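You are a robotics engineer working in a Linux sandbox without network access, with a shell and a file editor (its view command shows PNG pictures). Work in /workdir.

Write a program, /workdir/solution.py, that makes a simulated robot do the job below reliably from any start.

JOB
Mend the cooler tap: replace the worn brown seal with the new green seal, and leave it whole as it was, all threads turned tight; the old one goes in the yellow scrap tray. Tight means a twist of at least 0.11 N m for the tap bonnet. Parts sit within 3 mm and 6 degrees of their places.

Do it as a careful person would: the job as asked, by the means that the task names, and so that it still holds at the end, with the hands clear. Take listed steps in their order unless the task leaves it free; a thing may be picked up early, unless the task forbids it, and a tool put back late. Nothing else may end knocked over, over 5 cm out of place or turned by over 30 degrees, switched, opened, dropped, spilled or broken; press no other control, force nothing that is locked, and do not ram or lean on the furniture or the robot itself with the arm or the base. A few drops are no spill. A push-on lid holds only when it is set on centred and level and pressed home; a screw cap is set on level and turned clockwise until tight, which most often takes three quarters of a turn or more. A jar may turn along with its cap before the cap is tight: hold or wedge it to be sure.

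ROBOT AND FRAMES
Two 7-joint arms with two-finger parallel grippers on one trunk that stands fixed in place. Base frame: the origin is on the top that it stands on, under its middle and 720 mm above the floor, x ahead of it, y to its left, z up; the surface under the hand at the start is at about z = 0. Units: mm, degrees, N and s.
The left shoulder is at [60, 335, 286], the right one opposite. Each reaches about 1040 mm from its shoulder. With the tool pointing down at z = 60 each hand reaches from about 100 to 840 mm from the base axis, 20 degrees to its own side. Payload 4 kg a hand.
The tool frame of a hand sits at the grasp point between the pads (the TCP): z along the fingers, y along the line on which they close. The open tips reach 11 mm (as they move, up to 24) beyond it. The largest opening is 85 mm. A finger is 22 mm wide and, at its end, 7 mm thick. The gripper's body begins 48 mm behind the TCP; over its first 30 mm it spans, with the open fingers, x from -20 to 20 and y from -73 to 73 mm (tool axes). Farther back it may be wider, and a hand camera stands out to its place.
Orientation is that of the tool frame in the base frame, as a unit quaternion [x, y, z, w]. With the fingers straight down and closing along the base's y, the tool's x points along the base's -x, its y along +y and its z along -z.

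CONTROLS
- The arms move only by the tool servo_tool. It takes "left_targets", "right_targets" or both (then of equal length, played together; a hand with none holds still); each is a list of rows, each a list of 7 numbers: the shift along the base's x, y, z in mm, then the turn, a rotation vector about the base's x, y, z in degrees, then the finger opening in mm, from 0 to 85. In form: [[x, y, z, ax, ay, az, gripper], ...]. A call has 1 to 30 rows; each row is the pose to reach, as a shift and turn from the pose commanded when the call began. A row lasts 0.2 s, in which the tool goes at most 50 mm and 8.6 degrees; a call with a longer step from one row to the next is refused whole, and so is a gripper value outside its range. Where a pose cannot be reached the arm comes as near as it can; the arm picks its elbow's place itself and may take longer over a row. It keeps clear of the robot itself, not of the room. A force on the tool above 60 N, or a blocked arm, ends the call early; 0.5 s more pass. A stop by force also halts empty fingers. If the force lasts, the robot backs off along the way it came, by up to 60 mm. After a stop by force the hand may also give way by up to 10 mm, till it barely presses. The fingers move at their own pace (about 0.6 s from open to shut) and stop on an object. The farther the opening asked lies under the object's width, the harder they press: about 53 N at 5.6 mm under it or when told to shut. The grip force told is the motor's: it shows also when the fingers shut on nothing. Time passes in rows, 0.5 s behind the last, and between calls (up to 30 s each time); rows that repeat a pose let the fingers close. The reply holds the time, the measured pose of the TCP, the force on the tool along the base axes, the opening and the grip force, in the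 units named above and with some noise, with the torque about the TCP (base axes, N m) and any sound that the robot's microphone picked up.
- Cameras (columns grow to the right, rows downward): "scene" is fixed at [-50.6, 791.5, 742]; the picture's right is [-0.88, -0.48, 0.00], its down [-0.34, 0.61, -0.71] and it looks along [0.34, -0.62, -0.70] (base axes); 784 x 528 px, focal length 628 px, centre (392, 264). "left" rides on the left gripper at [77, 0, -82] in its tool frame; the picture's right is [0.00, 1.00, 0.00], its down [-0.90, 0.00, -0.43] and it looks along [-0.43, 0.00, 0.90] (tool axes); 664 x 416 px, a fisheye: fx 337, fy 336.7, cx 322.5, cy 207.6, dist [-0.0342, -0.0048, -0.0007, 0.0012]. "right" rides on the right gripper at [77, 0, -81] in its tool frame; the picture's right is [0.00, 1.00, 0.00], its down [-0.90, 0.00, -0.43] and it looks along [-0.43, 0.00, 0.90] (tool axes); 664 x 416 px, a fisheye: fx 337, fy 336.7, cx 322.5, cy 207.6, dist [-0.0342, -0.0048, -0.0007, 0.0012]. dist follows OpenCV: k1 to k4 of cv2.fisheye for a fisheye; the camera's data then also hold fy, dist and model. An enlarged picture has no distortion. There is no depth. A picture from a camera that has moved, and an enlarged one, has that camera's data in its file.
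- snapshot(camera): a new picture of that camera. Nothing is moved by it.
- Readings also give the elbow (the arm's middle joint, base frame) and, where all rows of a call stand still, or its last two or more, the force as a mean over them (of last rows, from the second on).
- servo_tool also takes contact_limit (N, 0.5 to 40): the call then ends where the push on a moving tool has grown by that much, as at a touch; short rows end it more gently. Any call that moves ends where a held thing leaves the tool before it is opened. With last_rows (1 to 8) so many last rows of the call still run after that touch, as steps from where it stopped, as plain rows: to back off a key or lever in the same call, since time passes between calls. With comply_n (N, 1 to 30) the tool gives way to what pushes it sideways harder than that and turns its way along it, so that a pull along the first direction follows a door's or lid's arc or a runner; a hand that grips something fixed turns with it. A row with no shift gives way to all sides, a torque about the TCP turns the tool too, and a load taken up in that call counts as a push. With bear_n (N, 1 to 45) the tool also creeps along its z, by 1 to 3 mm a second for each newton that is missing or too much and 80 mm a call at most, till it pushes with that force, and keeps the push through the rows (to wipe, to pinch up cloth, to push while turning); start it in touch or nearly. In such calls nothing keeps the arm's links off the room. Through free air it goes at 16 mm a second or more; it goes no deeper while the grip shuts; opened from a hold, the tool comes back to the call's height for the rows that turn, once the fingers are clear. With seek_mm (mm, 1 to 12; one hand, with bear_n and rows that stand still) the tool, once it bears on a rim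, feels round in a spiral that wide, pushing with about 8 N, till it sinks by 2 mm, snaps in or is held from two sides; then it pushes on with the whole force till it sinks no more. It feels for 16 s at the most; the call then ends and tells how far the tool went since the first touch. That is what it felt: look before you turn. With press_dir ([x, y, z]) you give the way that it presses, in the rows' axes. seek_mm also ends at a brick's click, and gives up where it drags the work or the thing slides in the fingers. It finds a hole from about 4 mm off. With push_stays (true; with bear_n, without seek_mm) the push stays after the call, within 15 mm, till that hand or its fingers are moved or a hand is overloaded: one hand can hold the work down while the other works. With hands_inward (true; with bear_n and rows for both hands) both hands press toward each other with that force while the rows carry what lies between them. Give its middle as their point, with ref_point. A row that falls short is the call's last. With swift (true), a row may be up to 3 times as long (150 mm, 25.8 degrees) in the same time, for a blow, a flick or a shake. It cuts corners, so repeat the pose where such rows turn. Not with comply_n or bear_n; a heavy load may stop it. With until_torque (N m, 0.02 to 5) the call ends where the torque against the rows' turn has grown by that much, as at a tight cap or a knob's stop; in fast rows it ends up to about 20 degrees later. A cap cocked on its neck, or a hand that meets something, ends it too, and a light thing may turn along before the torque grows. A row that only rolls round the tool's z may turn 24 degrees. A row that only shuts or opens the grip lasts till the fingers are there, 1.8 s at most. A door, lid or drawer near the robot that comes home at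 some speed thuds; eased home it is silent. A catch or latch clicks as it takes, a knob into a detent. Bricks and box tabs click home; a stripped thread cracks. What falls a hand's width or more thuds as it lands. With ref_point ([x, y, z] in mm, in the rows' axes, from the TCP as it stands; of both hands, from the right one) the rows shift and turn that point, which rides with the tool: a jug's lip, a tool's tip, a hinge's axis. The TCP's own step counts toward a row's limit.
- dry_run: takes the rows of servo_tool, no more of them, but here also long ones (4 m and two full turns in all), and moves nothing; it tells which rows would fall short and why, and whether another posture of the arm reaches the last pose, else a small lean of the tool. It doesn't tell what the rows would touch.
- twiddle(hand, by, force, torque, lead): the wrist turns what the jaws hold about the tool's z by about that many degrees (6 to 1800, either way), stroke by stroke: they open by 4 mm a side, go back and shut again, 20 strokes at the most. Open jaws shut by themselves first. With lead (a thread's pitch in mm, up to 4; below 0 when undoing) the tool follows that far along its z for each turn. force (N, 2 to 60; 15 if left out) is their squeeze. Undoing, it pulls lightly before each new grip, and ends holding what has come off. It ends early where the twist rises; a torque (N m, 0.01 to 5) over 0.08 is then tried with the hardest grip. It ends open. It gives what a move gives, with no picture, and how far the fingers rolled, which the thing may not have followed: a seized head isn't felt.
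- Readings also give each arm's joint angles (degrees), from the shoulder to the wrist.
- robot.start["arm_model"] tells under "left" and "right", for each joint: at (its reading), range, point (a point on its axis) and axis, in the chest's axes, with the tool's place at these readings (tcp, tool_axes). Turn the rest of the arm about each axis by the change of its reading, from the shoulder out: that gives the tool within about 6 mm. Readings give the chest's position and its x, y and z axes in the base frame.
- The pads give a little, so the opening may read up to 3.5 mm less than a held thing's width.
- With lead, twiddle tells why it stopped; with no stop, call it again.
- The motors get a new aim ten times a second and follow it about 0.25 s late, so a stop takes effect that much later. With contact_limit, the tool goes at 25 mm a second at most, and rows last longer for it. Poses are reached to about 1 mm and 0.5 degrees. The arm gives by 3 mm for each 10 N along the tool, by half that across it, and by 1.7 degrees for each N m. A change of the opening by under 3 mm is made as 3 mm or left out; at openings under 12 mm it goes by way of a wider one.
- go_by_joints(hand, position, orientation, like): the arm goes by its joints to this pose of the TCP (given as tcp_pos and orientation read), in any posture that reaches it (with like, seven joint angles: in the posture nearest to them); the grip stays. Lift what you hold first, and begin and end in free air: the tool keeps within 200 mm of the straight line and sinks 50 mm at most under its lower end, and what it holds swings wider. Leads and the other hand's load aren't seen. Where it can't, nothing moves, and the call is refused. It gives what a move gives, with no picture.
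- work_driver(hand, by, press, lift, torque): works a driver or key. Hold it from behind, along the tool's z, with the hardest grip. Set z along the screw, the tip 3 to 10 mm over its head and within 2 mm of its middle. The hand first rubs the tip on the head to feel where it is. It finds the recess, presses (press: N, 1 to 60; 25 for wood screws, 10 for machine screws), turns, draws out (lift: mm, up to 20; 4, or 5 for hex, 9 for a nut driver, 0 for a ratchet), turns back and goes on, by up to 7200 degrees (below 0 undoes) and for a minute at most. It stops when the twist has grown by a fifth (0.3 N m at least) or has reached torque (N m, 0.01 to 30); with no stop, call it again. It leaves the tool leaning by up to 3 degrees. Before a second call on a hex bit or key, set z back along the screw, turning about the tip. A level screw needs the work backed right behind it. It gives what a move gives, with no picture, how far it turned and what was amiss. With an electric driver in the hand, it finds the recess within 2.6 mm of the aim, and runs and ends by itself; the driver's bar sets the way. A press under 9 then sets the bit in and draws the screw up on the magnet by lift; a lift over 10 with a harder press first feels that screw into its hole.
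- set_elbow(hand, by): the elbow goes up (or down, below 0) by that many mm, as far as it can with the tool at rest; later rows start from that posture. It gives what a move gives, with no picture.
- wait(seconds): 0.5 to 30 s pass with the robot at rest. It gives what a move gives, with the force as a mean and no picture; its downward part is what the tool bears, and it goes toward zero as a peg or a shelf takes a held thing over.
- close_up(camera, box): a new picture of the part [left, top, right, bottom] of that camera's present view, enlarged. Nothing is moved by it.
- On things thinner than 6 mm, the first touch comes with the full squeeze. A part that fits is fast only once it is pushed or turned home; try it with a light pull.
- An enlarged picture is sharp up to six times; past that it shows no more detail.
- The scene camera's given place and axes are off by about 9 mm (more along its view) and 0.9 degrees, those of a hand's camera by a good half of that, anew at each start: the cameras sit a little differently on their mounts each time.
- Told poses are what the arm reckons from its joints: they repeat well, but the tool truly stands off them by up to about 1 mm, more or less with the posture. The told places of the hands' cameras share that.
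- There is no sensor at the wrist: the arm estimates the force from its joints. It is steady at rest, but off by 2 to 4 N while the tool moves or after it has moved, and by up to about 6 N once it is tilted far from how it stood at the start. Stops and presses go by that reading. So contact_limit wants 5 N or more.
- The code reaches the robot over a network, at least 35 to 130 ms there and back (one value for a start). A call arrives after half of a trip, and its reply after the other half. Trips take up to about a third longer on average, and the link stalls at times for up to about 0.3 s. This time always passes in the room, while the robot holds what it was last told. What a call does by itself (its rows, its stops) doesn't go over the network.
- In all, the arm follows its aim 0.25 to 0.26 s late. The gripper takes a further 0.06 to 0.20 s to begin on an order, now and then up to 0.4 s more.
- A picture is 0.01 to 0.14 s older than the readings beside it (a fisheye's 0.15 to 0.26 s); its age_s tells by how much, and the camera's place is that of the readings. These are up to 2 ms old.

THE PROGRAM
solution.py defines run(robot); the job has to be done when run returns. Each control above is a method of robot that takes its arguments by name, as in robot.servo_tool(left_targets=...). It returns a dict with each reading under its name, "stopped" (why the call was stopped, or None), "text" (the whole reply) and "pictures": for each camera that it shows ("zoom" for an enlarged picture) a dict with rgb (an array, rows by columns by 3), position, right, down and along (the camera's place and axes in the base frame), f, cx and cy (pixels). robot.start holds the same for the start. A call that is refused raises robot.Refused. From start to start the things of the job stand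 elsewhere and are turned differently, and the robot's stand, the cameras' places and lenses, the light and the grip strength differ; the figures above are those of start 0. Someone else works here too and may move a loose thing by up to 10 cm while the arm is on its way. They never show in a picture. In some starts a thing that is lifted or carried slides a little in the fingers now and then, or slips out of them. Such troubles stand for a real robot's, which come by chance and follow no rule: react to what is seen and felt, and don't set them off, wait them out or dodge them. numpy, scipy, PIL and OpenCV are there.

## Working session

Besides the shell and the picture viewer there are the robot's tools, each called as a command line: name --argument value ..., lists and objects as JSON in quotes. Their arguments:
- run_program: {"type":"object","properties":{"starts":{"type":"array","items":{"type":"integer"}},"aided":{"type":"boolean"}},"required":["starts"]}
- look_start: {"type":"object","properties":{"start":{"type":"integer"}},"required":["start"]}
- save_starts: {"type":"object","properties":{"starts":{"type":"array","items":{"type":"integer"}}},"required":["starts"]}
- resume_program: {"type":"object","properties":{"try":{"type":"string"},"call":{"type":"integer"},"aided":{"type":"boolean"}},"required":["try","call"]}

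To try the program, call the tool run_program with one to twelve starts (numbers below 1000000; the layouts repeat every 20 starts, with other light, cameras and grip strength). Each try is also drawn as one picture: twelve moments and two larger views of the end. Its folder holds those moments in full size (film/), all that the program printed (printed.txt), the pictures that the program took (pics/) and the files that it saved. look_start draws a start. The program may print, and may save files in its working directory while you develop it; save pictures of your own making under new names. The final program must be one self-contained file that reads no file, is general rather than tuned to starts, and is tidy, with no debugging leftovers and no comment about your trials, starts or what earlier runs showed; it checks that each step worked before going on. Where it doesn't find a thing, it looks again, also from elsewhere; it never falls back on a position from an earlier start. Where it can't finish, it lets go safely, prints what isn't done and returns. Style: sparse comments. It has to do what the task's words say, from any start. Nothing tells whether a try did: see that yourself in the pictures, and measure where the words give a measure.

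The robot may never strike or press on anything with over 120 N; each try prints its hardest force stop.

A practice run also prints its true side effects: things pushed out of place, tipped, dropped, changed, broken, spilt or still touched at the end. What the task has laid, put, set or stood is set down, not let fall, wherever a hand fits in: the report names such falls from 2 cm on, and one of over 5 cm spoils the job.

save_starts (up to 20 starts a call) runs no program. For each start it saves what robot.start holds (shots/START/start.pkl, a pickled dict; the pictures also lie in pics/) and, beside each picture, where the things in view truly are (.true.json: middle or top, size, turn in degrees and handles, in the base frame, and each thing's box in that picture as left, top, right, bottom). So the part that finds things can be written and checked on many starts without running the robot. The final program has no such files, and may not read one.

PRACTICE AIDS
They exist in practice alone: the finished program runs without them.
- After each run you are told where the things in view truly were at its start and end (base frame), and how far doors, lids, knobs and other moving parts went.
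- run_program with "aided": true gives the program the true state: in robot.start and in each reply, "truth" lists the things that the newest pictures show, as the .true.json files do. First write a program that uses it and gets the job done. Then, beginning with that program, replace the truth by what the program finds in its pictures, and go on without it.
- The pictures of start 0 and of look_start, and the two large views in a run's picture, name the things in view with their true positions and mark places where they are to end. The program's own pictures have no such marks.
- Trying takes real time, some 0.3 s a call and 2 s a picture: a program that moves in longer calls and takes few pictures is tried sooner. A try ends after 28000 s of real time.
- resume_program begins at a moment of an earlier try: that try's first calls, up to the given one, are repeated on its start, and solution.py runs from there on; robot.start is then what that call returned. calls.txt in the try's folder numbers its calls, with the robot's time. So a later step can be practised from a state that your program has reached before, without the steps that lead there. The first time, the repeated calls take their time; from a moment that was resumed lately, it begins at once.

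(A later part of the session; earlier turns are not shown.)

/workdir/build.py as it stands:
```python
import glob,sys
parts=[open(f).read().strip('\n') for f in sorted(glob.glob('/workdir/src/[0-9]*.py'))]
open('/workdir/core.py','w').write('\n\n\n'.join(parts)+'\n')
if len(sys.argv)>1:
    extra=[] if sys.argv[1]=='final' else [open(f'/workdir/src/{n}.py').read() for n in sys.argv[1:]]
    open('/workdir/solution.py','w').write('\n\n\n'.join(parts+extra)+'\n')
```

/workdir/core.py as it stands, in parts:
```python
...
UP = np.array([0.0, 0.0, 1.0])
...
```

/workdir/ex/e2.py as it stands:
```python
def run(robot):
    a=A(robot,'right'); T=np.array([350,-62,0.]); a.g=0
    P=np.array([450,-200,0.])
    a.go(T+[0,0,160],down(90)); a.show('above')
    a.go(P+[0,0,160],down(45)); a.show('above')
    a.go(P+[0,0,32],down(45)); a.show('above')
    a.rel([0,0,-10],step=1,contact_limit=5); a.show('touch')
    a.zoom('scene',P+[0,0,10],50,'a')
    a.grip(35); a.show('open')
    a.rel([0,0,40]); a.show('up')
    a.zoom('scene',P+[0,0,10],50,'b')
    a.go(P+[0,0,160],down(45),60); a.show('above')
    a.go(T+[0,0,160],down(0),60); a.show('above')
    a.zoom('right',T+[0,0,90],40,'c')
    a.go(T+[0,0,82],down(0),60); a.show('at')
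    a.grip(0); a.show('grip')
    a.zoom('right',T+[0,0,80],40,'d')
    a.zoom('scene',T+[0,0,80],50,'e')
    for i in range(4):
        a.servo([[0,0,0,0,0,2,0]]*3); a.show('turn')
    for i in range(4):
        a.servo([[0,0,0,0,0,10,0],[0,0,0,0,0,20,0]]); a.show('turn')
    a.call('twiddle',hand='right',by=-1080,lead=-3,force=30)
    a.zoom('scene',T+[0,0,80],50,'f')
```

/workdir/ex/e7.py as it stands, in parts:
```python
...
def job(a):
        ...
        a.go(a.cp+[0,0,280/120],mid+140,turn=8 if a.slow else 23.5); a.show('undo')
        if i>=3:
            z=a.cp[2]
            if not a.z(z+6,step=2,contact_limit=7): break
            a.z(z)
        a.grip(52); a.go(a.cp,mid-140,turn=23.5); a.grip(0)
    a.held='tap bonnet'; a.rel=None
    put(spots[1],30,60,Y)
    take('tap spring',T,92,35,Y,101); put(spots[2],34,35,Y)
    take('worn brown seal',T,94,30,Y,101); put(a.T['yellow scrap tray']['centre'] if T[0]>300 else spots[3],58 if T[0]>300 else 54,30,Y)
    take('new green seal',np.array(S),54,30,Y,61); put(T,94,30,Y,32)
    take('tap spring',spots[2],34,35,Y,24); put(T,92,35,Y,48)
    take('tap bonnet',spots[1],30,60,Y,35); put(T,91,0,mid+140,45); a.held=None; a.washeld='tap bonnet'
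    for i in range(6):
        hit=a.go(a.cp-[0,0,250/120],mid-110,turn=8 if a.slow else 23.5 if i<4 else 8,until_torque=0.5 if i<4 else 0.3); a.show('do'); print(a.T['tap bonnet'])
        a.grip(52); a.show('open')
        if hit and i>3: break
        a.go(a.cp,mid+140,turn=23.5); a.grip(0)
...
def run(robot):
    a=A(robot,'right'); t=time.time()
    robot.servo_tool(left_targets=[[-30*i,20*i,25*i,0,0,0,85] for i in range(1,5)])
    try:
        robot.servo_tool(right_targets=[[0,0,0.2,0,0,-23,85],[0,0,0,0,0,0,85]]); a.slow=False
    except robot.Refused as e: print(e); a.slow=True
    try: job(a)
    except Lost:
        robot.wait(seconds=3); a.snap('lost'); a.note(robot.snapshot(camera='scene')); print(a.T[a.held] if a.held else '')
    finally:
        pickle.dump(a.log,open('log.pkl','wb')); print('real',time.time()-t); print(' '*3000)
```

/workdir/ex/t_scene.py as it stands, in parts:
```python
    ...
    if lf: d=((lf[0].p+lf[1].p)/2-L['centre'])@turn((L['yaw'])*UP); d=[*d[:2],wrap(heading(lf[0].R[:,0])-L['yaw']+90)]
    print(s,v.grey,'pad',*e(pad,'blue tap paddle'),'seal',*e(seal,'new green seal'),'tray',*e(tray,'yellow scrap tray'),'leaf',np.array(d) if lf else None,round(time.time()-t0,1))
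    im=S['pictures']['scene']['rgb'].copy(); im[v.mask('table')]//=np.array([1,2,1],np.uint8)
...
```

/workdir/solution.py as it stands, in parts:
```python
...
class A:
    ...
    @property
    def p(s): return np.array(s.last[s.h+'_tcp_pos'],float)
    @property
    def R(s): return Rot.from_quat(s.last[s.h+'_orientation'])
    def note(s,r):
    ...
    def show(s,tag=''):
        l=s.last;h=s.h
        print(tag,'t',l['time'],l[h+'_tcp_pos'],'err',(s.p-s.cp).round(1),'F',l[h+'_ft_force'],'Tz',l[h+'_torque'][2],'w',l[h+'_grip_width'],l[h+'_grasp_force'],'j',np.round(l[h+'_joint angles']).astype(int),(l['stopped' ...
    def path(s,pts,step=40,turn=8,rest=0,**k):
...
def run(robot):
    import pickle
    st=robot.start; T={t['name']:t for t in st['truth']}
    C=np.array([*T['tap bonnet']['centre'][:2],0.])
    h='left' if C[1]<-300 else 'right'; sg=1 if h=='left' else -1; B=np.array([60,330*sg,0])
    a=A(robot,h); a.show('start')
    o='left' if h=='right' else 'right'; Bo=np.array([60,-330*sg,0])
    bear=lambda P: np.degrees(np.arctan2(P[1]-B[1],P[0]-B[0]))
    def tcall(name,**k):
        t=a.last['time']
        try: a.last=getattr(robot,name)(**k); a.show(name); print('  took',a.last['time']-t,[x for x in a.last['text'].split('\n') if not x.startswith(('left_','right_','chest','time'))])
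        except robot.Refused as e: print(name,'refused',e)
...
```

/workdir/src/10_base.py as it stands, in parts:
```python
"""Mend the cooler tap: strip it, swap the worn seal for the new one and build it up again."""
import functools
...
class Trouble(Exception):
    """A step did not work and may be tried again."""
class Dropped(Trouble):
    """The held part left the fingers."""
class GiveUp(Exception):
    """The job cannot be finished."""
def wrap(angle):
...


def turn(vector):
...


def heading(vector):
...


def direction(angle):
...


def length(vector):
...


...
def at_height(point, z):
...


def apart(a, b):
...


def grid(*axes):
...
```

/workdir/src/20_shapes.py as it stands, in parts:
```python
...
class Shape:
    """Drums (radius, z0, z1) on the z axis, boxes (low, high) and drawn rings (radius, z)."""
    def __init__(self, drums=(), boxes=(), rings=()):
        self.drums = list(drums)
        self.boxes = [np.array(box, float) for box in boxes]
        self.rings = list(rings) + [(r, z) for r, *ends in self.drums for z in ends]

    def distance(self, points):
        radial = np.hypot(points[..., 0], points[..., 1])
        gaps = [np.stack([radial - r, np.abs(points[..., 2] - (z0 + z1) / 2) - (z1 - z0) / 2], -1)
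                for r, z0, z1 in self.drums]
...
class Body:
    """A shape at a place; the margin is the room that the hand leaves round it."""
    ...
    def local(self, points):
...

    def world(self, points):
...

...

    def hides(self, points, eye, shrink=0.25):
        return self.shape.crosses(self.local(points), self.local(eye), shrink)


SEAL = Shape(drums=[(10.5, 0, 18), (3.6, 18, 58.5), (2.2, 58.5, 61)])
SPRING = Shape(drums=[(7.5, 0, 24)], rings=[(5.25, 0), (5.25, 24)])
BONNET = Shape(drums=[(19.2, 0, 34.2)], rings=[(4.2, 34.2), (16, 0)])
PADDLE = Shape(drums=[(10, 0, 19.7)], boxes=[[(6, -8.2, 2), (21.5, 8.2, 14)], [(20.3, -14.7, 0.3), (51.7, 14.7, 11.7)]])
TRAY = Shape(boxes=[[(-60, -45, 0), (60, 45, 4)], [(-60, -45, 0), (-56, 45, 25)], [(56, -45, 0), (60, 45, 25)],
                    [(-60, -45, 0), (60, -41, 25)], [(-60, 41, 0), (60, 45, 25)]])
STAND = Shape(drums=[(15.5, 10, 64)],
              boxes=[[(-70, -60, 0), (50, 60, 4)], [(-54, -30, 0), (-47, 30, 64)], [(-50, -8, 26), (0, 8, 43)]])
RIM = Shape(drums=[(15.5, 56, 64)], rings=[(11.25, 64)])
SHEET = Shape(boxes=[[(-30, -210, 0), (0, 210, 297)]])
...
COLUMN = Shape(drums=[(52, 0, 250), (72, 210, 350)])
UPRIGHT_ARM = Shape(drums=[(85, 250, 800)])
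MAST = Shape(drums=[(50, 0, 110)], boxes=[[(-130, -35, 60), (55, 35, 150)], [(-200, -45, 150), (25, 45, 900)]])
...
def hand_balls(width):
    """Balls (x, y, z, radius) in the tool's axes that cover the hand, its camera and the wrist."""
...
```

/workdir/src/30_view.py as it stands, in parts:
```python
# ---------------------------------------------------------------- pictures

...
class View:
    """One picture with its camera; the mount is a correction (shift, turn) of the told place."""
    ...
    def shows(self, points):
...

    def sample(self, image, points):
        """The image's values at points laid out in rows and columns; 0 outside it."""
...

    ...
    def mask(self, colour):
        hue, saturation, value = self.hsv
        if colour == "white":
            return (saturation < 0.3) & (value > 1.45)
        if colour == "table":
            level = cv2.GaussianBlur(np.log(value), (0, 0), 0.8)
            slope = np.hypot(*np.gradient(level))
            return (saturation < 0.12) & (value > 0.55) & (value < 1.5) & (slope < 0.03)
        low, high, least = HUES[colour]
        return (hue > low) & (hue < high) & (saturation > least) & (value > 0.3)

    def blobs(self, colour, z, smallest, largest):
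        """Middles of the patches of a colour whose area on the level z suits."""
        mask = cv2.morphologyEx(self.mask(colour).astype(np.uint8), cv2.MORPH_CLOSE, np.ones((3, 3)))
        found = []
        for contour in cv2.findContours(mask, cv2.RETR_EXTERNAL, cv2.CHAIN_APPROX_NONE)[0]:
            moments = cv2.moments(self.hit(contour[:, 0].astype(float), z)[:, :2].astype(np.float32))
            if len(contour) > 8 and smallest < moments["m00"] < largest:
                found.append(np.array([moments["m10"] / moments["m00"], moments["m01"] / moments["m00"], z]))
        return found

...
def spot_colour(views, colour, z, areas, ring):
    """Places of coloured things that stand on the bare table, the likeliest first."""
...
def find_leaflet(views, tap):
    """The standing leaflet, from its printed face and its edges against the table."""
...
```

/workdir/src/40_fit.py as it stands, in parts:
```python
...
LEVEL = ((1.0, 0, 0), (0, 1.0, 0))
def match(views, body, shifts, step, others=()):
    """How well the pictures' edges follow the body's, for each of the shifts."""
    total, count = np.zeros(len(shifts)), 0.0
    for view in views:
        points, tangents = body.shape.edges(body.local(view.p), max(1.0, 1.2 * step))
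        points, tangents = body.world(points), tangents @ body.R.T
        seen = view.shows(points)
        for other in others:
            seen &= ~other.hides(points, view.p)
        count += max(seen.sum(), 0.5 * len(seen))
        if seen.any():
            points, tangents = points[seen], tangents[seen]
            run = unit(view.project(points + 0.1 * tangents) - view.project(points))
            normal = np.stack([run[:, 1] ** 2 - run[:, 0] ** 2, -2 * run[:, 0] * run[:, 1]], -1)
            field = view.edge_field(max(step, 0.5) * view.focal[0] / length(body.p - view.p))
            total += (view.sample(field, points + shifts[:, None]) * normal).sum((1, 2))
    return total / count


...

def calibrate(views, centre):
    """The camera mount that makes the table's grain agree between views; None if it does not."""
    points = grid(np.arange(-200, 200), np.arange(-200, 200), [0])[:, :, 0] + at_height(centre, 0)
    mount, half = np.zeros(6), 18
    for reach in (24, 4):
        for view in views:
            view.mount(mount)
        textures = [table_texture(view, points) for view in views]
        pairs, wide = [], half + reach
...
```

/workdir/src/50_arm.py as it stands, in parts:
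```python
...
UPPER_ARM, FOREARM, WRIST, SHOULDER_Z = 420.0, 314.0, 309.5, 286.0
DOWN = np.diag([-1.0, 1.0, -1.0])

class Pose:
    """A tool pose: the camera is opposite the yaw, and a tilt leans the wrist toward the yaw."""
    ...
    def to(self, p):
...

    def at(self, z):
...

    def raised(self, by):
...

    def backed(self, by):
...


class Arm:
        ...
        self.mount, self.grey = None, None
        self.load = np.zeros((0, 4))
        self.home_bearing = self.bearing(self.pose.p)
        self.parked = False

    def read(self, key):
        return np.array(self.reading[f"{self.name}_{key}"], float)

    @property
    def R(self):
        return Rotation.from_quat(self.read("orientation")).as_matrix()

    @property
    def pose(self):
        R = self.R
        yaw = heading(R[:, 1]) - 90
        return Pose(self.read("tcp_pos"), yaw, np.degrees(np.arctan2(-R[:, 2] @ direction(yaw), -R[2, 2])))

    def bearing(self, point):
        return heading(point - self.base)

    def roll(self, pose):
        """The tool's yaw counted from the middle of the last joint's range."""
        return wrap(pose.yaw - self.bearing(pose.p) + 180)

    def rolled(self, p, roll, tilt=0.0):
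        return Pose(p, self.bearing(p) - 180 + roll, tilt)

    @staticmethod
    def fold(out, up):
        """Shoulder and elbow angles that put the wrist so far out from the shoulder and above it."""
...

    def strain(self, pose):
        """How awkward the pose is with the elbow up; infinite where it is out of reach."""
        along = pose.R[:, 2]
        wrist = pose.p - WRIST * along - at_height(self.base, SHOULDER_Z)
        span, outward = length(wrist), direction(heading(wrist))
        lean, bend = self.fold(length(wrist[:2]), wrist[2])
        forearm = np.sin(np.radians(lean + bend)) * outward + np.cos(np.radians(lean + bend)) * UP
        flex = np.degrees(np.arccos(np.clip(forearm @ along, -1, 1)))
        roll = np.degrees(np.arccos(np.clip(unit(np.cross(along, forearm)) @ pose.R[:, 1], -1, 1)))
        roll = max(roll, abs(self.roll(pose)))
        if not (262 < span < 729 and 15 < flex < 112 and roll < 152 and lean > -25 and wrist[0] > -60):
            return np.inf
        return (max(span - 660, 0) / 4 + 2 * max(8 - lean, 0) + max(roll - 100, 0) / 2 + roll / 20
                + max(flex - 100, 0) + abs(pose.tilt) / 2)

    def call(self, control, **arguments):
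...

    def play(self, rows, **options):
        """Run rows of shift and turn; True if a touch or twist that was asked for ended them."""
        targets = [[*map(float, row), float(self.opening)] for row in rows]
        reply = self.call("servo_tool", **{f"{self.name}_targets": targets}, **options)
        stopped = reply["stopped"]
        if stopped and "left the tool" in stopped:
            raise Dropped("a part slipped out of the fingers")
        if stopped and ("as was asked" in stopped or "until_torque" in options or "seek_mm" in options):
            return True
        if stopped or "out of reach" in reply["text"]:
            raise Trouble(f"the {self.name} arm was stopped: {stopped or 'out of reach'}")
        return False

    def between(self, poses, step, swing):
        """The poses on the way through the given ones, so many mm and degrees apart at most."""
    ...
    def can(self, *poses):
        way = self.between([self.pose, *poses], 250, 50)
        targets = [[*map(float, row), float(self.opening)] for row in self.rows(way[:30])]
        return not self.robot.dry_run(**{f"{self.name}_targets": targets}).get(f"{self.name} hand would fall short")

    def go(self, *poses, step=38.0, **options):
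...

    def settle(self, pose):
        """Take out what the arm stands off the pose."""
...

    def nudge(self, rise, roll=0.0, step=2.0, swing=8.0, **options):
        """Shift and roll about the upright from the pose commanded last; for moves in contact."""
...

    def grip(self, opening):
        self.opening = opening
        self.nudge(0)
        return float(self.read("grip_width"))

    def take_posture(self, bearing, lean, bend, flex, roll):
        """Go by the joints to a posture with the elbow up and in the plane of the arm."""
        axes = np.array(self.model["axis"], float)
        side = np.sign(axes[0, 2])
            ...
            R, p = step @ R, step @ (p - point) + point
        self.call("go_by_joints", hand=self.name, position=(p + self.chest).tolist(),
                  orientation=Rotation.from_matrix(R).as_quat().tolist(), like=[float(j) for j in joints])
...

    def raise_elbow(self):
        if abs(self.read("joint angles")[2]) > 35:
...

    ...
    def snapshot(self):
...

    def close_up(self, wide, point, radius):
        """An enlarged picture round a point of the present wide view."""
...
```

View /workdir/m0.png

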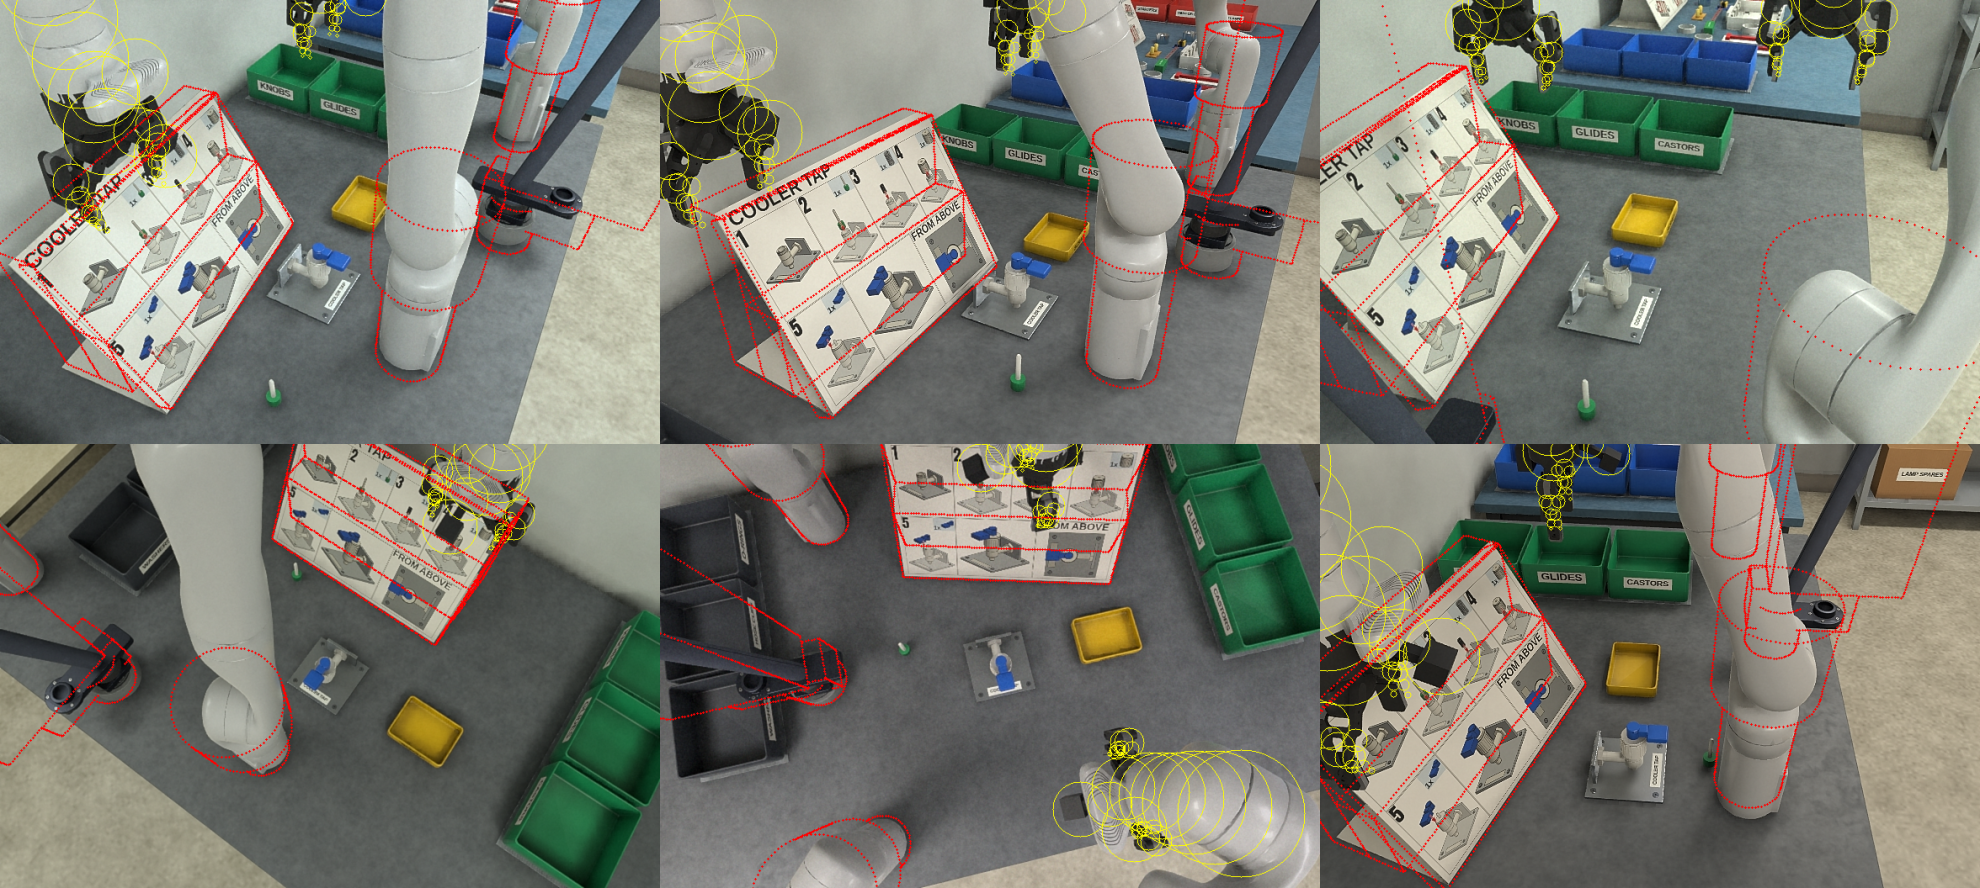

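```bash
cd /workdir; python3 - <<'E'
s=open('src/50_arm.py').read()
s=s.replace('''        if stopped and ("as was asked" in stopped or "until_torque" in options or "seek_mm" in options):''','''        if stopped and ("asked" in stopped or "seek_mm" in options):''')
s=s.replace('''    def raise_elbow(self):''','''    def rise(self):
        """Draw the hand up and in from wherever it hangs."""
        p = self.pose.p
        shift = self.base + min(apart(p, self.base), READY_OUT) * direction(self.bearing(p)) + READY_Z * UP - p
        count = int(length(shift) / 35) + 1
        self.play([np.r_[shift * k / count, 0, 0, 0] for k in range(1, count + 1)])

    def ready(self):
        lean, bend = self.fold(READY_OUT, READY_Z + WRIST - SHOULDER_Z)
        if self.parked:
            self.take_posture(self.home_bearing, *HALF_PARKED, 0)
        self.take_posture(self.home_bearing, lean, bend, 180 - lean - bend, 0)
        self.parked = False

    def park(self):
        """Stand the arm upright over its own foot."""
        for posture in (HALF_PARKED, PARKED):
            self.take_posture(self.home_bearing, *posture, 0)
        self.parked = True

    def raise_elbow(self):''')
s=s.replace('''DOWN = np.diag''','''READY_OUT, READY_Z = 420.0, 430.0
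HALF_PARKED, PARKED = (4, 50, 85), (2, 25, 45)
DOWN = np.diag''')
open('src/50_arm.py','w').write(s)
s=open('src/40_fit.py').read()
s=s.replace('''        seen = view.shows(points)
        for other in others:
            seen &= ~other.hides(points, view.p)
        count += max(seen.sum(), 0.5 * len(seen))
''','''        open_to_view = np.ones(len(points), bool)
        for other in others:
            open_to_view &= ~other.hides(points, view.p)
        seen = open_to_view & view.shows(points)
        count += max(seen.sum(), 0.6 * open_to_view.sum(), 10)
''')
open('src/40_fit.py','w').write(s)
s=open('src/20_shapes.py').read()
s=s.replace('''for z in ends]

''','''for z in ends]
        corners = [box[pick, (0, 1, 2)] for box in self.boxes for pick in itertools.product((0, 1), repeat=3)]
        self.hull = np.array(corners + [r * direction(a) + z * UP for r, z in self.rings for a in range(0, 360, 30)])

''')
s=s.replace('''    def hides(self''','''    @property
    def bottom(self):
        return self.world(self.shape.hull)[:, 2].min()

    @property
    def top(self):
        return self.world(self.shape.hull)[:, 2].max()

    @property
    def upright(self):
        return self.R[2, 2] > 0.97

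    def hides(self''')
s=s.replace('''RIM = Shape''','''HEAD = Shape(drums=[(r, a + z, b + z) for shape, z in ((BONNET, 52.3), (PADDLE, 87)) for r, a, b in shape.drums],
             boxes=[box + 87 * UP for box in PADDLE.boxes])
RIM = Shape''')
open('src/20_shapes.py','w').write(s)
E
cat > src/60_room.py <<'E'
# ---------------------------------------------------------------- parts and the room

class Part:
    """A loose part of the tap: its seat's height there and where the pads take it."""

    def __init__(self, name, shape, colour, seat, grip, depth, width, opening, middle):
        self.name, self.shape, self.colour, self.seat = name, shape, colour, seat
        self.grip, self.depth, self.width, self.opening = grip, depth, width, opening
        self.middle = np.array(middle, float)
        self.body, self.on_tap, self.last_seen = None, False, None

    def attitudes(self):
        """The ways it can rest on a level top."""
        yaws = [turn(a * UP) for a in range(0, 360, 10)]
        if self.shape is PADDLE:
            rests = [np.eye(3), turn([180, 0, 0]) @ turn([0, -10, 0]), turn([90, 0, 0]), turn([-90, 0, 0])]
            return [yaw @ rest for rest in rests for yaw in yaws]
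        lying = [yaw @ turn([0, 90, 0]) for yaw in yaws]
        if self.shape is SEAL:
            return [np.eye(3)] + lying + [yaw @ turn([0, 101, 0]) for yaw in yaws]
        return [np.eye(3)] + (lying[:18] if self.shape is SPRING else lying + [turn([180, 0, 0])])

    def resting(self, R, point, floor):
        body = Body(self.shape, at_height(point - R @ self.middle, 0), R)
        body.p[2] = floor - body.bottom
        return body


class Grip:
    """A part as it lies in the fingers."""

    def __init__(self, part, pose, body):
        self.part, self.pose = part, pose
        self.offset, self.R = (body.p - pose.p) @ pose.R, pose.R.T @ body.R
        self.righted = np.degrees(np.arctan2(self.R[0, 2], -self.R[2, 2]))
        if body.R[2, 2] < -0.7:
            self.righted = pose.tilt - 90 * np.sign(pose.tilt)

    def body(self, pose):
        return Body(self.part.shape, pose.p + pose.R @ self.offset, pose.R @ self.R)

    def placing(self, point, yaw):
        """The tool pose that rests the part on the point."""
        pose = Pose(np.zeros(3), yaw, self.righted)
        body = self.body(pose)
        return pose.to(point - at_height(body.p, body.bottom))

    def balls(self):
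        points = self.part.shape.hull @ self.R.T + self.offset
        return np.c_[points, np.full(len(points), 6.0)]


class Room:
    """What stands where, and how the hands get about in it."""

    def __init__(self, arms, parts):
        self.arms, self.parts = arms, parts
        self.stand, self.tray, self.leaflet = None, None, []
        self.cells = grid(np.arange(-100, 1000, 5), np.arange(-900, 900, 5), [0])[:, :, 0]
        self.bare = np.zeros(self.cells.shape[:2], bool)
        self.taken = []

    def note_bare(self, view, error=np.zeros(3)):
        points = self.cells + error
        self.bare |= (view.sample(view.mask("table"), points) > 0.9) & view.shows(points)

    def things(self, skip=()):
        bodies = [self.stand, self.tray, *(part.body for part in self.parts)]
        return [body for body in bodies if body is not None and body not in skip]

    def furniture(self, arm):
        bodies = [Body(MAST, at_height(arm.chest, 0), margin=8), *self.leaflet]
        bodies += [Body(COLUMN, other.base, margin=8) for other in self.arms]
        return bodies + [Body(UPRIGHT_ARM, other.base, margin=8) for other in self.arms if other is not arm]

    def floor(self, point):
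        """The height of the top under the point: the table, the tap's plate or the tray's bottom."""
        plates = [body for body in (self.stand, self.tray) if body is not None]
        return 4.0 if any(body.shape.distance(body.local(at_height(point, 2))) < 0 for body in plates) else 0.0

    def cost(self, arm, poses, opening, skip=(), grip=None):
        """How awkward or tight each pose is; infinite where it is out of reach or hits something."""
        costs = np.array([arm.strain(pose) for pose in poses])
        good = np.flatnonzero(np.isfinite(costs))
        if len(good):
            hand = hand_balls(opening)
            balls = hand if grip is None else np.vstack([hand, grip.balls()])
            points = np.array([poses[i].p + balls[:, :3] @ poses[i].R.T for i in good])
            costs[good[(points[..., 2] - balls[:, 3])[:, :len(hand)].min(1) < 0.3]] = np.inf
            for body in self.things(skip) + self.furniture(arm):
                gap = (body.distance(points) - balls[:, 3]).min(1)
                costs[good] += np.where(gap < 0, np.inf, np.maximum(25 - gap, 0))
        return costs

    def ranked(self, arm, poses, opening, skip=(), grip=None, back=(0, 100)):
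        """The poses that can be reached and backed out of, with their costs, the best first."""
        costs = np.max([self.cost(arm, [pose.backed(d) for pose in poses], opening, skip, grip) for d in back], 0)
        return [(costs[i], poses[i]) for i in np.argsort(costs) if np.isfinite(costs[i])]

    def travel(self, arm, goal, then=(), grip=None):
        """Take the hand to the goal through free air; False if there is no way, or none on from there."""
        start, width = arm.pose, arm.opening if grip is None else grip.part.width
        if length(goal.p - start.p) < 1 and abs(wrap(goal.yaw - start.yaw)) + abs(goal.tilt - start.tilt) < 1:
            return True
        level = min(start.p[2], goal.p[2])
        routes = [[start.at(max(z, start.p[2])), goal.at(max(z, goal.p[2]))] for z in (level, 150, 190, 250, 340)]
        routes.insert(3, [goal.at(max(start.p[2], goal.p[2]))])
        middle = (start.p + goal.p) / 2
        for z, out in itertools.product((200, 340), (0, -100, 100, -200, 200)):
            via = at_height(middle, z) + out * direction(arm.bearing(middle))
            via = arm.rolled(via, (arm.roll(start) + arm.roll(goal)) / 2)
            routes += [[start.at(max(150, start.p[2])), via, goal.at(max(150, goal.p[2]))], [via]]
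        tried = 0
        for route in routes:
            poses = [start]
            for pose in route + [goal]:
                if length(pose.p - poses[-1].p) > 1 or pose is goal:
                    poses.append(pose)
            way = [pose for pose in arm.between(poses, 15, 8) if length(pose.p - start.p) > 12 or pose is goal]
            if np.isfinite(self.cost(arm, way, width, grip=grip)).all():
                arm.raise_elbow()
                if arm.can(*poses[1:], *then):
                    arm.go(*poses[1:])
                    arm.raise_elbow()
                    return True
                tried += 1
                if tried == 3:
                    break
        return False

    def spots(self, worker, skip=(), near=None):
        """Bare, roomy places on the table within easy reach of the working arm, the best first."""
        bare = cv2.morphologyEx(self.bare.astype(np.uint8), cv2.MORPH_CLOSE, np.ones((2, 2)))
        room = 5 * cv2.distanceTransform(bare, cv2.DIST_L2, 5)[::4, ::4]
        points, room = self.cells[::4, ::4][room > 45], room[room > 45]
        costs = apart(points, self.stand.p if near is None else near) / 6 + np.maximum(80 - room, 0) / 3
        for body in self.things(skip):
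            gap = body.distance(points + 3 * UP)
            costs += np.where(gap < 60, np.inf, np.maximum(90 - gap, 0) / 2)
        for body in self.furniture(worker):
            costs += np.maximum(150 - body.distance(points + 80 * UP), 0) / 2
        for point in self.taken:
            costs[apart(points, point) < 70] = np.inf
        costs += [worker.strain(worker.rolled(point + 150 * UP, 0)) + worker.strain(worker.rolled(point + 30 * UP, 0))
                  for point in points]
        spots = []
        for i in np.argsort(costs):
            if np.isfinite(costs[i]) and len(spots) < 25 and all(apart(points[i], spot) > 45 for spot in spots):
                spots.append(points[i])
        return spots
E
cat > src/70_job.py <<'E'
# ---------------------------------------------------------------- the job

HOVER_Z = 150.0
PITCH = 3.0
TIGHT = 0.11
YAWS = range(0, 360, 15)
TILTS = (0, 15, -15, 30, -30, 45, 55)
FLIP_TILTS = (55, 65, 48, -35, -25, -42)
SURE = 0.3


class Job:
    def __init__(self, robot):
        self.robot = robot
        self.arms = [Arm(robot, "left"), Arm(robot, "right")]
        self.paddle = Part("paddle", PADDLE, "blue", 87, 10, 16.5, 20, 42, (24, 0, 8))
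        self.bonnet = Part("bonnet", BONNET, "white", 52.3, 20, 10, 38.5, 60, (0, 0, 17))
        self.spring = Part("spring", SPRING, None, 58, 17, 17, 14.5, 36, (0, 0, 12))
        self.old_seal = Part("worn seal", SEAL, "brown", 40, 46, 8, 6, 32, (0, 0, 12))
        self.new_seal = Part("new seal", SEAL, "green", 40, 46, 8, 6, 32, (0, 0, 9))
        self.parts = [self.paddle, self.bonnet, self.spring, self.old_seal, self.new_seal]
        self.room = Room(self.arms, self.parts)
        self.arm = self.worker = self.held = None
        self.scene_error = np.zeros(3)
        self.tap_yaw = None

    # ------------------------------------------------------------ finding things

    def scene(self):
        return View(self.robot.snapshot(camera="scene")["pictures"]["scene"])

    def survey(self):
        """Find the tap, the leaflet, the tray and the new seal, and get the better arm ready."""
        views = [View(self.robot.start["pictures"]["scene"])]
        for arm in self.arms:
            arm.rise()
        views += [self.scene()]
        taps = spot_colour(views, "blue", 97, (500, 4000), (110, 150))
        if not taps:
            views += [arm.snapshot() for arm in self.arms]
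            taps = spot_colour(views, "blue", 97, (500, 4000), (110, 150))
        if not taps:
            raise GiveUp("the tap is not to be seen")
        rough = at_height(taps[0], 0)
        self.room.leaflet = find_leaflet(views, rough)
        self.room.stand = Body(Shape(drums=[(80, 0, 110)]), rough)
        for view in views:
            self.room.note_bare(view)
        self.worker = min(self.arms, key=lambda arm: self.ease(arm, rough))
        self.guess_loose(views)
        self.use(self.worker)
        self.find_tap(rough, views)

    @staticmethod
    def ease(arm, point):
        distance = apart(arm.base, point)
        return max(distance - 480, 2.2 * (400 - distance))

    def guess_loose(self, views, error=np.zeros(3)):
        for point in spot_colour(views, "yellow", 15, (2500, 20000), (95, 120))[:1]:
            self.room.tray = Body(Shape(drums=[(70, 0, 25)]), at_height(point - error, 0))
        for point in spot_colour(views, "green", 10, (120, 1200), (30, 50))[:1]:
            self.new_seal.body = Body(SEAL, at_height(point - error, 0), margin=10)

    def use(self, arm):
        """Make this arm the one that works, with the other stood out of its way."""
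        if arm is not self.arm:
            if self.arm is not None:
                self.withdraw()
            for other in self.arms:
                if other is not arm and not other.parked:
                    other.park()
            arm.ready()
            self.arm = arm
        if arm.mount is None:
            self.calibrate(arm)

    def withdraw(self):
        arm = self.arm
        if not self.room.travel(arm, arm.rolled(arm.base + READY_OUT * direction(arm.home_bearing) + READY_Z * UP, 0)):
            arm.rise()

    def calibrate(self, arm):
        """Measure how the hand's camera sits on its mount, over bare table."""
        tried = 0
        for spot in self.room.spots(arm):
            out = direction(arm.bearing(spot))
            side = np.cross(UP, out)
            stations = ((40 * side, 200, 0), (-40 * side, 200, 0), (-30 * out, 200, 50), (0 * out, 150, 90),
                        (0 * out, 150, -90), (20 * out, 190, -45))
            poses = [arm.rolled(spot + shift + z * UP, roll) for shift, z, roll in stations]
            if not np.isfinite(self.room.cost(arm, poses, 85)).all():
                continue
            arm.opening, views = 85, []
            for pose in poses:
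                if self.room.travel(arm, pose):
                    self.still()
                    views.append(arm.snapshot())
            if len(views) > 3:
                arm.grey = np.median([view.grey for view in views], 0)
                arm.mount = calibrate(views, spot)
            if arm.mount is not None:
                for view in views:
                    self.room.note_bare(view)
                return
            tried += 1
            if tried == 3:
                break
        raise GiveUp(f"the {arm.name} hand's camera could not be measured")

    def still(self):
        self.arm.nudge(0)

    def look_over(self, point, heights=(200, 150, 260, 340)):
        """Bring the hand's camera over a point and take a wide picture; None if it cannot get there."""
        arm = self.arm
        for tilt, z in itertools.product((0, 25, -25, 45), heights):
            poses = [Pose(at_height(point, 20), yaw, tilt).backed(z - 20) for yaw in YAWS]
            ranked = self.room.ranked(arm, poses, arm.opening, grip=self.held, back=(0,))
            ranked.sort(key=lambda item: item[0] + abs(arm.roll(item[1]) - arm.roll(arm.pose)) / 10)
            if any(self.room.travel(arm, pose, grip=self.held) for _, pose in ranked[:2]):
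                self.still()
                return arm.snapshot()
        return None

    def find_tap(self, rough, views):
        for heights in ((210, 250), (300, 340), (170,)):
            wide = self.look_over(rough, heights)
            for blob in sorted(wide.blobs("blue", 97, 300, 4000) if wide else [], key=lambda b: apart(b, rough))[:2]:
                guesses = [Body(HEAD, at_height(blob - 22 * direction(a), 0), turn(a * UP)) for a in range(0, 360, 6)]
                head, score = fit([self.arm.close_up(wide, blob, 70)], guesses, 14, spins=[UP])
                if score > SURE and apart(blob, rough) < 90:
                    self.scene_error = at_height(rough - head.world([22, 0, 0]), 0)
                    self.set_tap(head.p, head.R)
                    for body in self.room.leaflet:
                        body.p -= self.scene_error
                    self.guess_loose(views, self.scene_error)
                    self.room.bare[:] = False
                    self.room.note_bare(wide)
                    for view in views:
                        self.room.note_bare(view, self.scene_error)
                    for part in self.parts[:4]:
                        part.on_tap, part.body = True, self.seated(part)
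                    return
        raise GiveUp("the tap could not be made out from close by")

    def set_tap(self, p, R):
        self.room.stand = Body(STAND, at_height(p, 0), R)
        for part in self.parts:
            if part.on_tap:
                part.body = Body(part.shape, at_height(p, part.body.p[2]), R)

    def seated(self, part):
        return Body(part.shape, self.room.stand.p + part.seat * UP, self.room.stand.R)

    def tap_bodies(self, but=None):
        return [self.room.stand] + [part.body for part in self.parts if part.on_tap and part is not but]

    def recognise(self, part, wide, point, reach):
        """The part's resting pose near the point, or None."""
        floor = self.room.floor(point)
        view = self.arm.close_up(wide, at_height(point, floor + 18), 50 + reach)
        guesses = [part.resting(R, point, floor) for R in part.attitudes()]
        body, score = fit([view], guesses, reach, spins=[UP], others=self.tap_bodies(part))
        if part.colour:
            inner = body.world(part.middle + grid([-3, 0, 3], [-3, 0, 3], [-3, 0, 3]).reshape(1, -1, 3))
            if view.sample(view.mask(part.colour), inner).mean() < 0.3:
                return None
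        return body if score > SURE else None

    def candidates(self, part, view, error=np.zeros(3)):
        """Places in a picture where the part may be, the nearest to where it was last seen first."""
        if part.colour:
            points = view.blobs(part.colour, 12, 100, 4000)
        else:
            points = view.strays(10, 100, 1500)
        points = [point - error for point in points]
        others = [other.body for other in self.parts if other is not part and other.body and not other.on_tap]
        points = [point for point in points if all(body.distance(point) > 0 for body in others)
                  and not any(body.hides(point, view.p) for body in self.room.leaflet)]
        return sorted((point for point in points if length(point) < 1100), key=lambda p: apart(p, part.last_seen))

    def search(self, part):
        """Find a part that is not where it was."""
        if part.body is not None:
            part.last_seen = part.body.p
        elif part.last_seen is None:
            part.last_seen = self.room.stand.p
        part.body, part.on_tap = None, False
        if apart(part.last_seen, self.room.stand.p) < 40 and self.fell_on_tap(part):
            return
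        near = part.last_seen
        hints = self.candidates(part, self.scene(), self.scene_error)[:3] if part.colour else []
        for point in [near, *hints, *(near + r * direction(a) for r in (170, 340) for a in range(0, 360, 60))]:
            wide = self.look_over(point, (220, 280))
            for place in [p for p in self.candidates(part, wide) if apart(p, point) < 220][:8] if wide else []:
                part.body = self.recognise(part, wide, place, 12)
                if part.body is not None:
                    return
        raise GiveUp(f"the {part.name} is not to be found")

    def over_tap(self, part):
        """Bring the open hand over the tap, turned as it takes this part; gives the gripping pose."""
        self.use(self.worker)
        pose = self.tap_pose(part)
        if not self.room.travel(self.arm, pose.at(HOVER_Z), grip=self.held):
            raise Trouble("no way to the tap")
        self.arm.settle(pose.at(HOVER_Z))
        return pose

    def tap_pose(self, part):
        stand = self.room.stand
        point = stand.p + (part.seat + part.grip + part.depth) * UP
        if part is not self.paddle and self.tap_yaw is not None:
            return Pose(point, self.tap_yaw)
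        yaws = heading(stand.R[:, 0]) + np.array([0, 180]) if part is self.paddle else YAWS
        ranked = self.room.ranked(self.worker, [Pose(point, yaw) for yaw in yaws], part.opening, self.tap_bodies(),
                                  back=(0, HOVER_Z - point[2]))
        if not ranked:
            raise GiveUp(f"the hand cannot reach the {part.name} on the tap")
        if part is not self.paddle:
            self.tap_yaw = ranked[0][1].yaw
        return ranked[0][1]

    def tap_picture(self, z=85):
        self.still()
        return self.arm.close_up(self.arm.snapshot(), self.room.stand.p + z * UP, 55)

    def measure_axis(self, shape, z, others=(), spins=()):
        """Correct the tap's place from a close picture of a shape on its axis."""
        stand = self.room.stand
        body, score = fit([self.tap_picture()], [Body(shape, stand.p + z * UP, stand.R)], 3, spins=spins, others=others)
        if score > SURE:
            self.set_tap(body.p, body.R)
        return score > SURE

    def on_axis(self, part, view=None):
        """The part as it sits on the tap's axis now, or None if it is not there."""
        view = view or self.tap_picture()
        guess = self.seated(part)
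        guess.p[2] += 10
        spins = [UP] if part is self.paddle else []
        guesses = [Body(part.shape, guess.p, turn(a * UP) @ guess.R) for a in (range(0, 360, 6) if spins else [0])]
        body, score = fit([view], guesses, 14, [UP], spins, self.tap_bodies(part))
        return body if score > SURE else None

    def fell_on_tap(self, part):
        self.arm.opening = part.opening
        self.over_tap(part)
        part.body = self.on_axis(part)
        part.on_tap = part.body is not None
        return part.on_tap

    def find_tray(self):
        near = self.room.stand.p if self.room.tray is None else self.room.tray.p
        for place in itertools.chain([near], self.tray_hints(near)):
            wide = self.look_over(place, (190, 250))
            for blob in sorted(wide.blobs("yellow", 15, 1500, 25000) if wide else [], key=lambda b: apart(b, place))[:2]:
                guesses = [Body(TRAY, at_height(blob, 0), turn(a * UP)) for a in range(0, 180, 4)]
                body, score = fit([wide], guesses, 40, spins=[UP])
                if score > 0.7 * SURE and apart(body.p, place) < 70:
                    self.room.tray = body
                    return
        raise GiveUp("the scrap tray is not to be found")

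    def tray_hints(self, near):
        yield from spot_colour([self.arm.snapshot()], "yellow", 15, (1500, 25000), (95, 120))
        yield from (p - self.scene_error for p in spot_colour([self.scene()], "yellow", 15, (1500, 25000), (95, 120)))
        yield from (near + 220 * direction(a) for a in range(0, 360, 60))

    # ------------------------------------------------------------ handling

    def grasps(self, part, tilts):
        """Tool poses that take the part as it rests now."""
        body = part.body
        contact = body.world(part.grip * UP)
        if body.upright:
            yaws = heading(body.R[:, 0]) + np.array([0, 180]) if part is self.paddle else YAWS
            poses = [Pose(contact, yaw, tilt).backed(part.depth) for yaw in yaws for tilt in tilts]
        elif body.R[2, 2] < -0.7:
            poses = [Pose(contact, yaw, tilt).backed(part.depth) for yaw in YAWS for tilt in FLIP_TILTS]
        else:
            lean = heading(body.R[:, 2])
            poses = [Pose(contact, lean + 180 * (tilt < 0), tilt) for tilt in FLIP_TILTS]
            poses = [pose.to(pose.p - pose.R @ [-8 * np.sign(pose.tilt), 0, 20]) for pose in poses]
        balls = hand_balls(part.width)
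        lowest = [(pose.p[2] + balls[:, :3] @ pose.R[2] - balls[:, 3]).min() for pose in poses]
        return [pose.raised(max(body.bottom + 2.5 - low, 0)) for pose, low in zip(poses, lowest)]

    def plans(self, part, arms, tilts, targets):
        """Ways to take the part, the best first, such that it can then be put on one of the targets."""
        found = []
        for arm in arms:
            feasible = {}
            for cost, pose in self.room.ranked(arm, self.grasps(part, tilts), part.opening, [part.body]):
                grip = Grip(part, pose, part.body)
                if pose.tilt not in feasible:
                    feasible[pose.tilt] = 0 if targets is None else min(
                        (cost for cost, _ in self.placings(arm, grip, targets)[:1]), default=np.inf)
                cost += feasible[pose.tilt] + 60 * (arm is not self.arm) + abs(arm.roll(pose) - arm.roll(arm.pose)) / 20
                if np.isfinite(cost):
                    found.append((cost, arm, pose))
        return [plan[1:] for plan in sorted(found, key=lambda plan: plan[0])]

    def placings(self, arm, grip, targets):
        """Poses that set the held part down on the first of the targets that allows any."""
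        skip = [grip.part.body, self.room.tray]
        for target in targets:
            poses = [grip.placing(target, yaw) for yaw in YAWS]
            ranked = self.room.ranked(arm, poses, grip.part.opening, skip, grip)
            if ranked:
                return sorted(ranked, key=lambda item: item[0] + abs(arm.roll(item[1]) - arm.roll(arm.pose)) / 10)
        return []

    def close_on(self, part, pose):
        """Go down round the part and grip it."""
        arm = self.arm
        if arm.go(pose, step=5, contact_limit=10) and length(arm.pose.p - pose.p) > 4:
            raise Trouble(f"the fingers met something beside the {part.name}")
        width = arm.grip(0)
        if abs(width - part.width) > 3.5:
            arm.grip(part.opening)
            raise Trouble(f"the fingers missed the {part.name}")

    def hold(self, part):
        self.held = Grip(part, self.arm.pose, part.body)
        part.body, part.on_tap = None, False

    def check_held(self):
        if abs(self.arm.read("grip_width") - self.held.part.width) > 4:
            raise Dropped(f"the {self.held.part.name} is not in the fingers")

    def pick(self, part, arms, tilts, targets=None):
        """Take a part from the table; False if there is no such grip."""
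        for _ in range(5):
            if part.body is None:
                self.search(part)
            for arm, pose in self.plans(part, arms, tilts, targets)[:6]:
                self.use(arm)
                arm.opening = part.opening
                if self.room.travel(arm, pose.backed(100), then=[pose]):
                    break
            else:
                return False
            for back in (100, 45):
                arm.go(pose.backed(back))
                self.still()
                body = self.recognise(part, arm.snapshot(), part.body.world(part.middle), 15 if back == 100 else 5)
                if body is None:
                    arm.go(pose.backed(100))
                    self.search(part)
                    break
                same = body.R[:, 2] @ part.body.R[:, 2] > 0.9
                part.body = body
                poses = [other for other in self.grasps(part, tilts) if other.tilt == pose.tilt]
                near = min(poses, key=lambda other: abs(wrap(other.yaw - pose.yaw)), default=None)
                if not same or near is None or abs(wrap(near.yaw - pose.yaw)) > 25 \
                        or not self.room.ranked(arm, [near], part.opening, [body]):
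                    arm.go(pose.backed(100))
                    break
                pose = near
            else:
                arm.go(pose.backed(45))
                arm.settle(pose.backed(45))
                self.close_on(part, pose)
                self.hold(part)
                arm.go(pose.raised(14), pose.raised(14).backed(86), step=25)
                self.check_held()
                return True
        raise Trouble(f"the {part.name} does not stay where it is seen")

    def lower(self, pose, beyond):
        """Go down to the pose, or a little beyond, until a touch; gives how far above it that came."""
        arm = self.arm
        arm.go(pose.raised(-beyond), step=2.5, contact_limit=7)
        return arm.pose.p[2] - pose.p[2]

    def let_go(self, body, on_tap=False):
        part = self.held.part
        self.check_held()
        self.held = None
        part.body, part.on_tap = body, on_tap
        self.arm.grip(part.opening)

    def set_down(self, targets, check=True):
        """Stand the held part on one of the targets; False if none can be reached."""
        arm, grip = self.arm, self.held
        for target in targets:
            for _, pose in self.placings(arm, grip, [target])[:3]:
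                if self.room.travel(arm, pose.raised(14).backed(86), then=[pose], grip=grip):
                    break
            else:
                continue
            if check and not self.is_bare(target):
                self.room.taken.append(target)
                continue
            arm.go(pose.raised(14))
            self.lower(pose, 8)
            self.let_go(grip.body(pose))
            arm.go(arm.pose.backed(100), step=25)
            return True
        return False

    def is_bare(self, spot):
        self.still()
        view = self.arm.snapshot()
        disc = grid(np.arange(-45, 46, 3), np.arange(-45, 46, 3), [0])[:, :, 0] + spot
        seen = view.shows(disc) & (apart(disc, spot) < 45) & ~self.held.body(self.arm.pose).hides(disc, view.p, -5)
        return (view.sample(view.mask("table"), disc)[seen] < 0.5).sum() < 30

    def put_aside(self, near=None):
        if not self.set_down(self.room.spots(self.worker, near=near)):
            raise GiveUp(f"there is no room to put the {self.held.part.name} down")

    def take_off(self, part):
        """Lift a part off the tap."""
        self.arm.opening = part.opening
        pose = self.over_tap(part)
        if part is self.paddle:
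            pose = Pose(pose.p, pose.yaw + wrap(2 * (heading(part.body.R[:, 0]) - pose.yaw)) / 2)
            self.arm.go(pose.at(HOVER_Z))
        self.close_on(part, pose.raised(part.body.p[2] - part.seat))
        self.hold(part)
        self.arm.nudge(12, step=3)
        self.arm.go(self.arm.pose.at(HOVER_Z), step=15)
        self.check_held()

    def fetch(self, part):
        """Get the part upright into the working hand, shifting or righting it first if need be."""
        for _ in range(5):
            if part.body is None:
                self.search(part)
            if part.on_tap:
                self.take_off(part)
            elif part.body.upright and self.pick(part, [self.worker], [0]):
                if abs(self.held.pose.tilt) < 3:
                    return
            elif not self.pick(part, self.arms, TILTS, self.room.spots(self.worker, [part.body])):
                raise GiveUp(f"the {part.name} lies where no hand can take it")
            self.put_aside()
        raise Trouble(f"the {part.name} could not be righted")

    def insert(self, part, rest=0.0):
        """Lower the held part onto the tap until it rests so far above its seat."""
        arm, grip = self.arm, self.held
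        pose = self.over_tap(part)
        pose = grip.placing(self.room.stand.p + (part.seat + rest) * UP, pose.yaw)
        if part is self.paddle:
            pose = grip.placing(self.seated(part).p, pose.yaw + wrap(heading(self.room.stand.R[:, 0])
                                                                     - heading(grip.body(pose).R[:, 0])))
        entry = 64 if part.shape is SEAL else 101
        above = pose.raised(entry - part.seat - rest + 8)
        arm.go(above)
        arm.settle(above)
        high = self.lower(pose, 8)
        if high > 9:
            arm.play([np.zeros(6)] * 5, bear_n=8, seek_mm=4)
            high = arm.pose.p[2] - pose.p[2]
        if high > 9:
            raise Trouble(f"the {part.name} does not go onto the tap")
        return pose

    def leave_tap(self):
        self.arm.go(self.arm.pose.at(HOVER_Z), step=20)

    def confirm(self, part, within=3.0):
        part.body = self.on_axis(part)
        part.on_tap = part.body is not None
        part.last_seen = self.room.stand.p
        if not part.on_tap or abs(part.body.p[2] - part.seat) > within:
            raise Trouble(f"the {part.name} is not in its seat")

    def strokes(self):
        """The widest range of rolls, up to 240 degrees, that the hand can turn through on the bonnet."""
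        arm, rolls = self.arm, np.arange(-130, 131, 10)
        point = self.room.stand.p + 82 * UP
        costs = self.room.cost(arm, [arm.rolled(point, roll) for roll in rolls], 56, self.tap_bodies())
        runs = [(min(j - i, 24), -costs[i:j + 1].max(), i, j) for i in range(len(rolls)) for j in range(i + 4, len(rolls))
                if j - i <= 24 and np.isfinite(costs[i:j + 1]).all()]
        if not runs:
            raise GiveUp("there is no room to turn the bonnet")
        _, _, i, j = max(runs)
        return float(rolls[i]), float(rolls[j])

    def roll_to(self, roll):
        """Roll the open hand round the bonnet."""
        arm = self.arm
        pose = arm.rolled(at_height(self.room.stand.p, arm.pose.p[2]), roll)
        arm.nudge(0, roll - arm.roll(arm.pose), swing=20)
        arm.go(pose)

    # ------------------------------------------------------------ the steps

    def remove(self, part):
        if part.body is None:
            self.search(part)
        if part.on_tap:
            if part is not self.bonnet:
                self.arm.opening = part.opening
                self.over_tap(part)
            if part is self.paddle and np.allclose(part.body.p, self.seated(part).p):
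                self.measure_axis(HEAD, 0, spins=[UP])
            if part is self.spring:
                self.measure_axis(RIM, 0, [part.body, self.old_seal.body])
            self.take_off(part)
            self.put_aside()

    def unscrew(self):
        arm, part = self.arm, self.bonnet
        arm.opening = part.opening
        self.over_tap(part)
        self.confirm(part, 12)
        first, last = self.strokes()
        pose = arm.rolled(part.body.world((part.grip + part.depth) * UP), first)
        arm.go(pose.at(HOVER_Z))
        self.close_on(part, pose)
        turned = 0
        while turned < 2200:
            arm.nudge(PITCH * (last - first) / 360, last - first, swing=20)
            turned += last - first
            part.body.p[2] = min(part.body.p[2] + PITCH * (last - first) / 360, part.seat + 9)
            if part.body.p[2] > part.seat + 7:
                z = arm.pose.p[2]
                if not arm.nudge(6, contact_limit=7):
                    self.held = Grip(part, arm.pose.at(z), part.body)
                    part.body, part.on_tap = None, False
                    arm.go(arm.pose.at(HOVER_Z), step=15)
                    self.check_held()
                    return
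                arm.go(arm.pose.at(z))
            arm.grip(54)
            self.roll_to(first)
            arm.grip(0)
        raise Trouble("the bonnet does not come off")

    def remove_bonnet(self):
        if self.bonnet.body is None:
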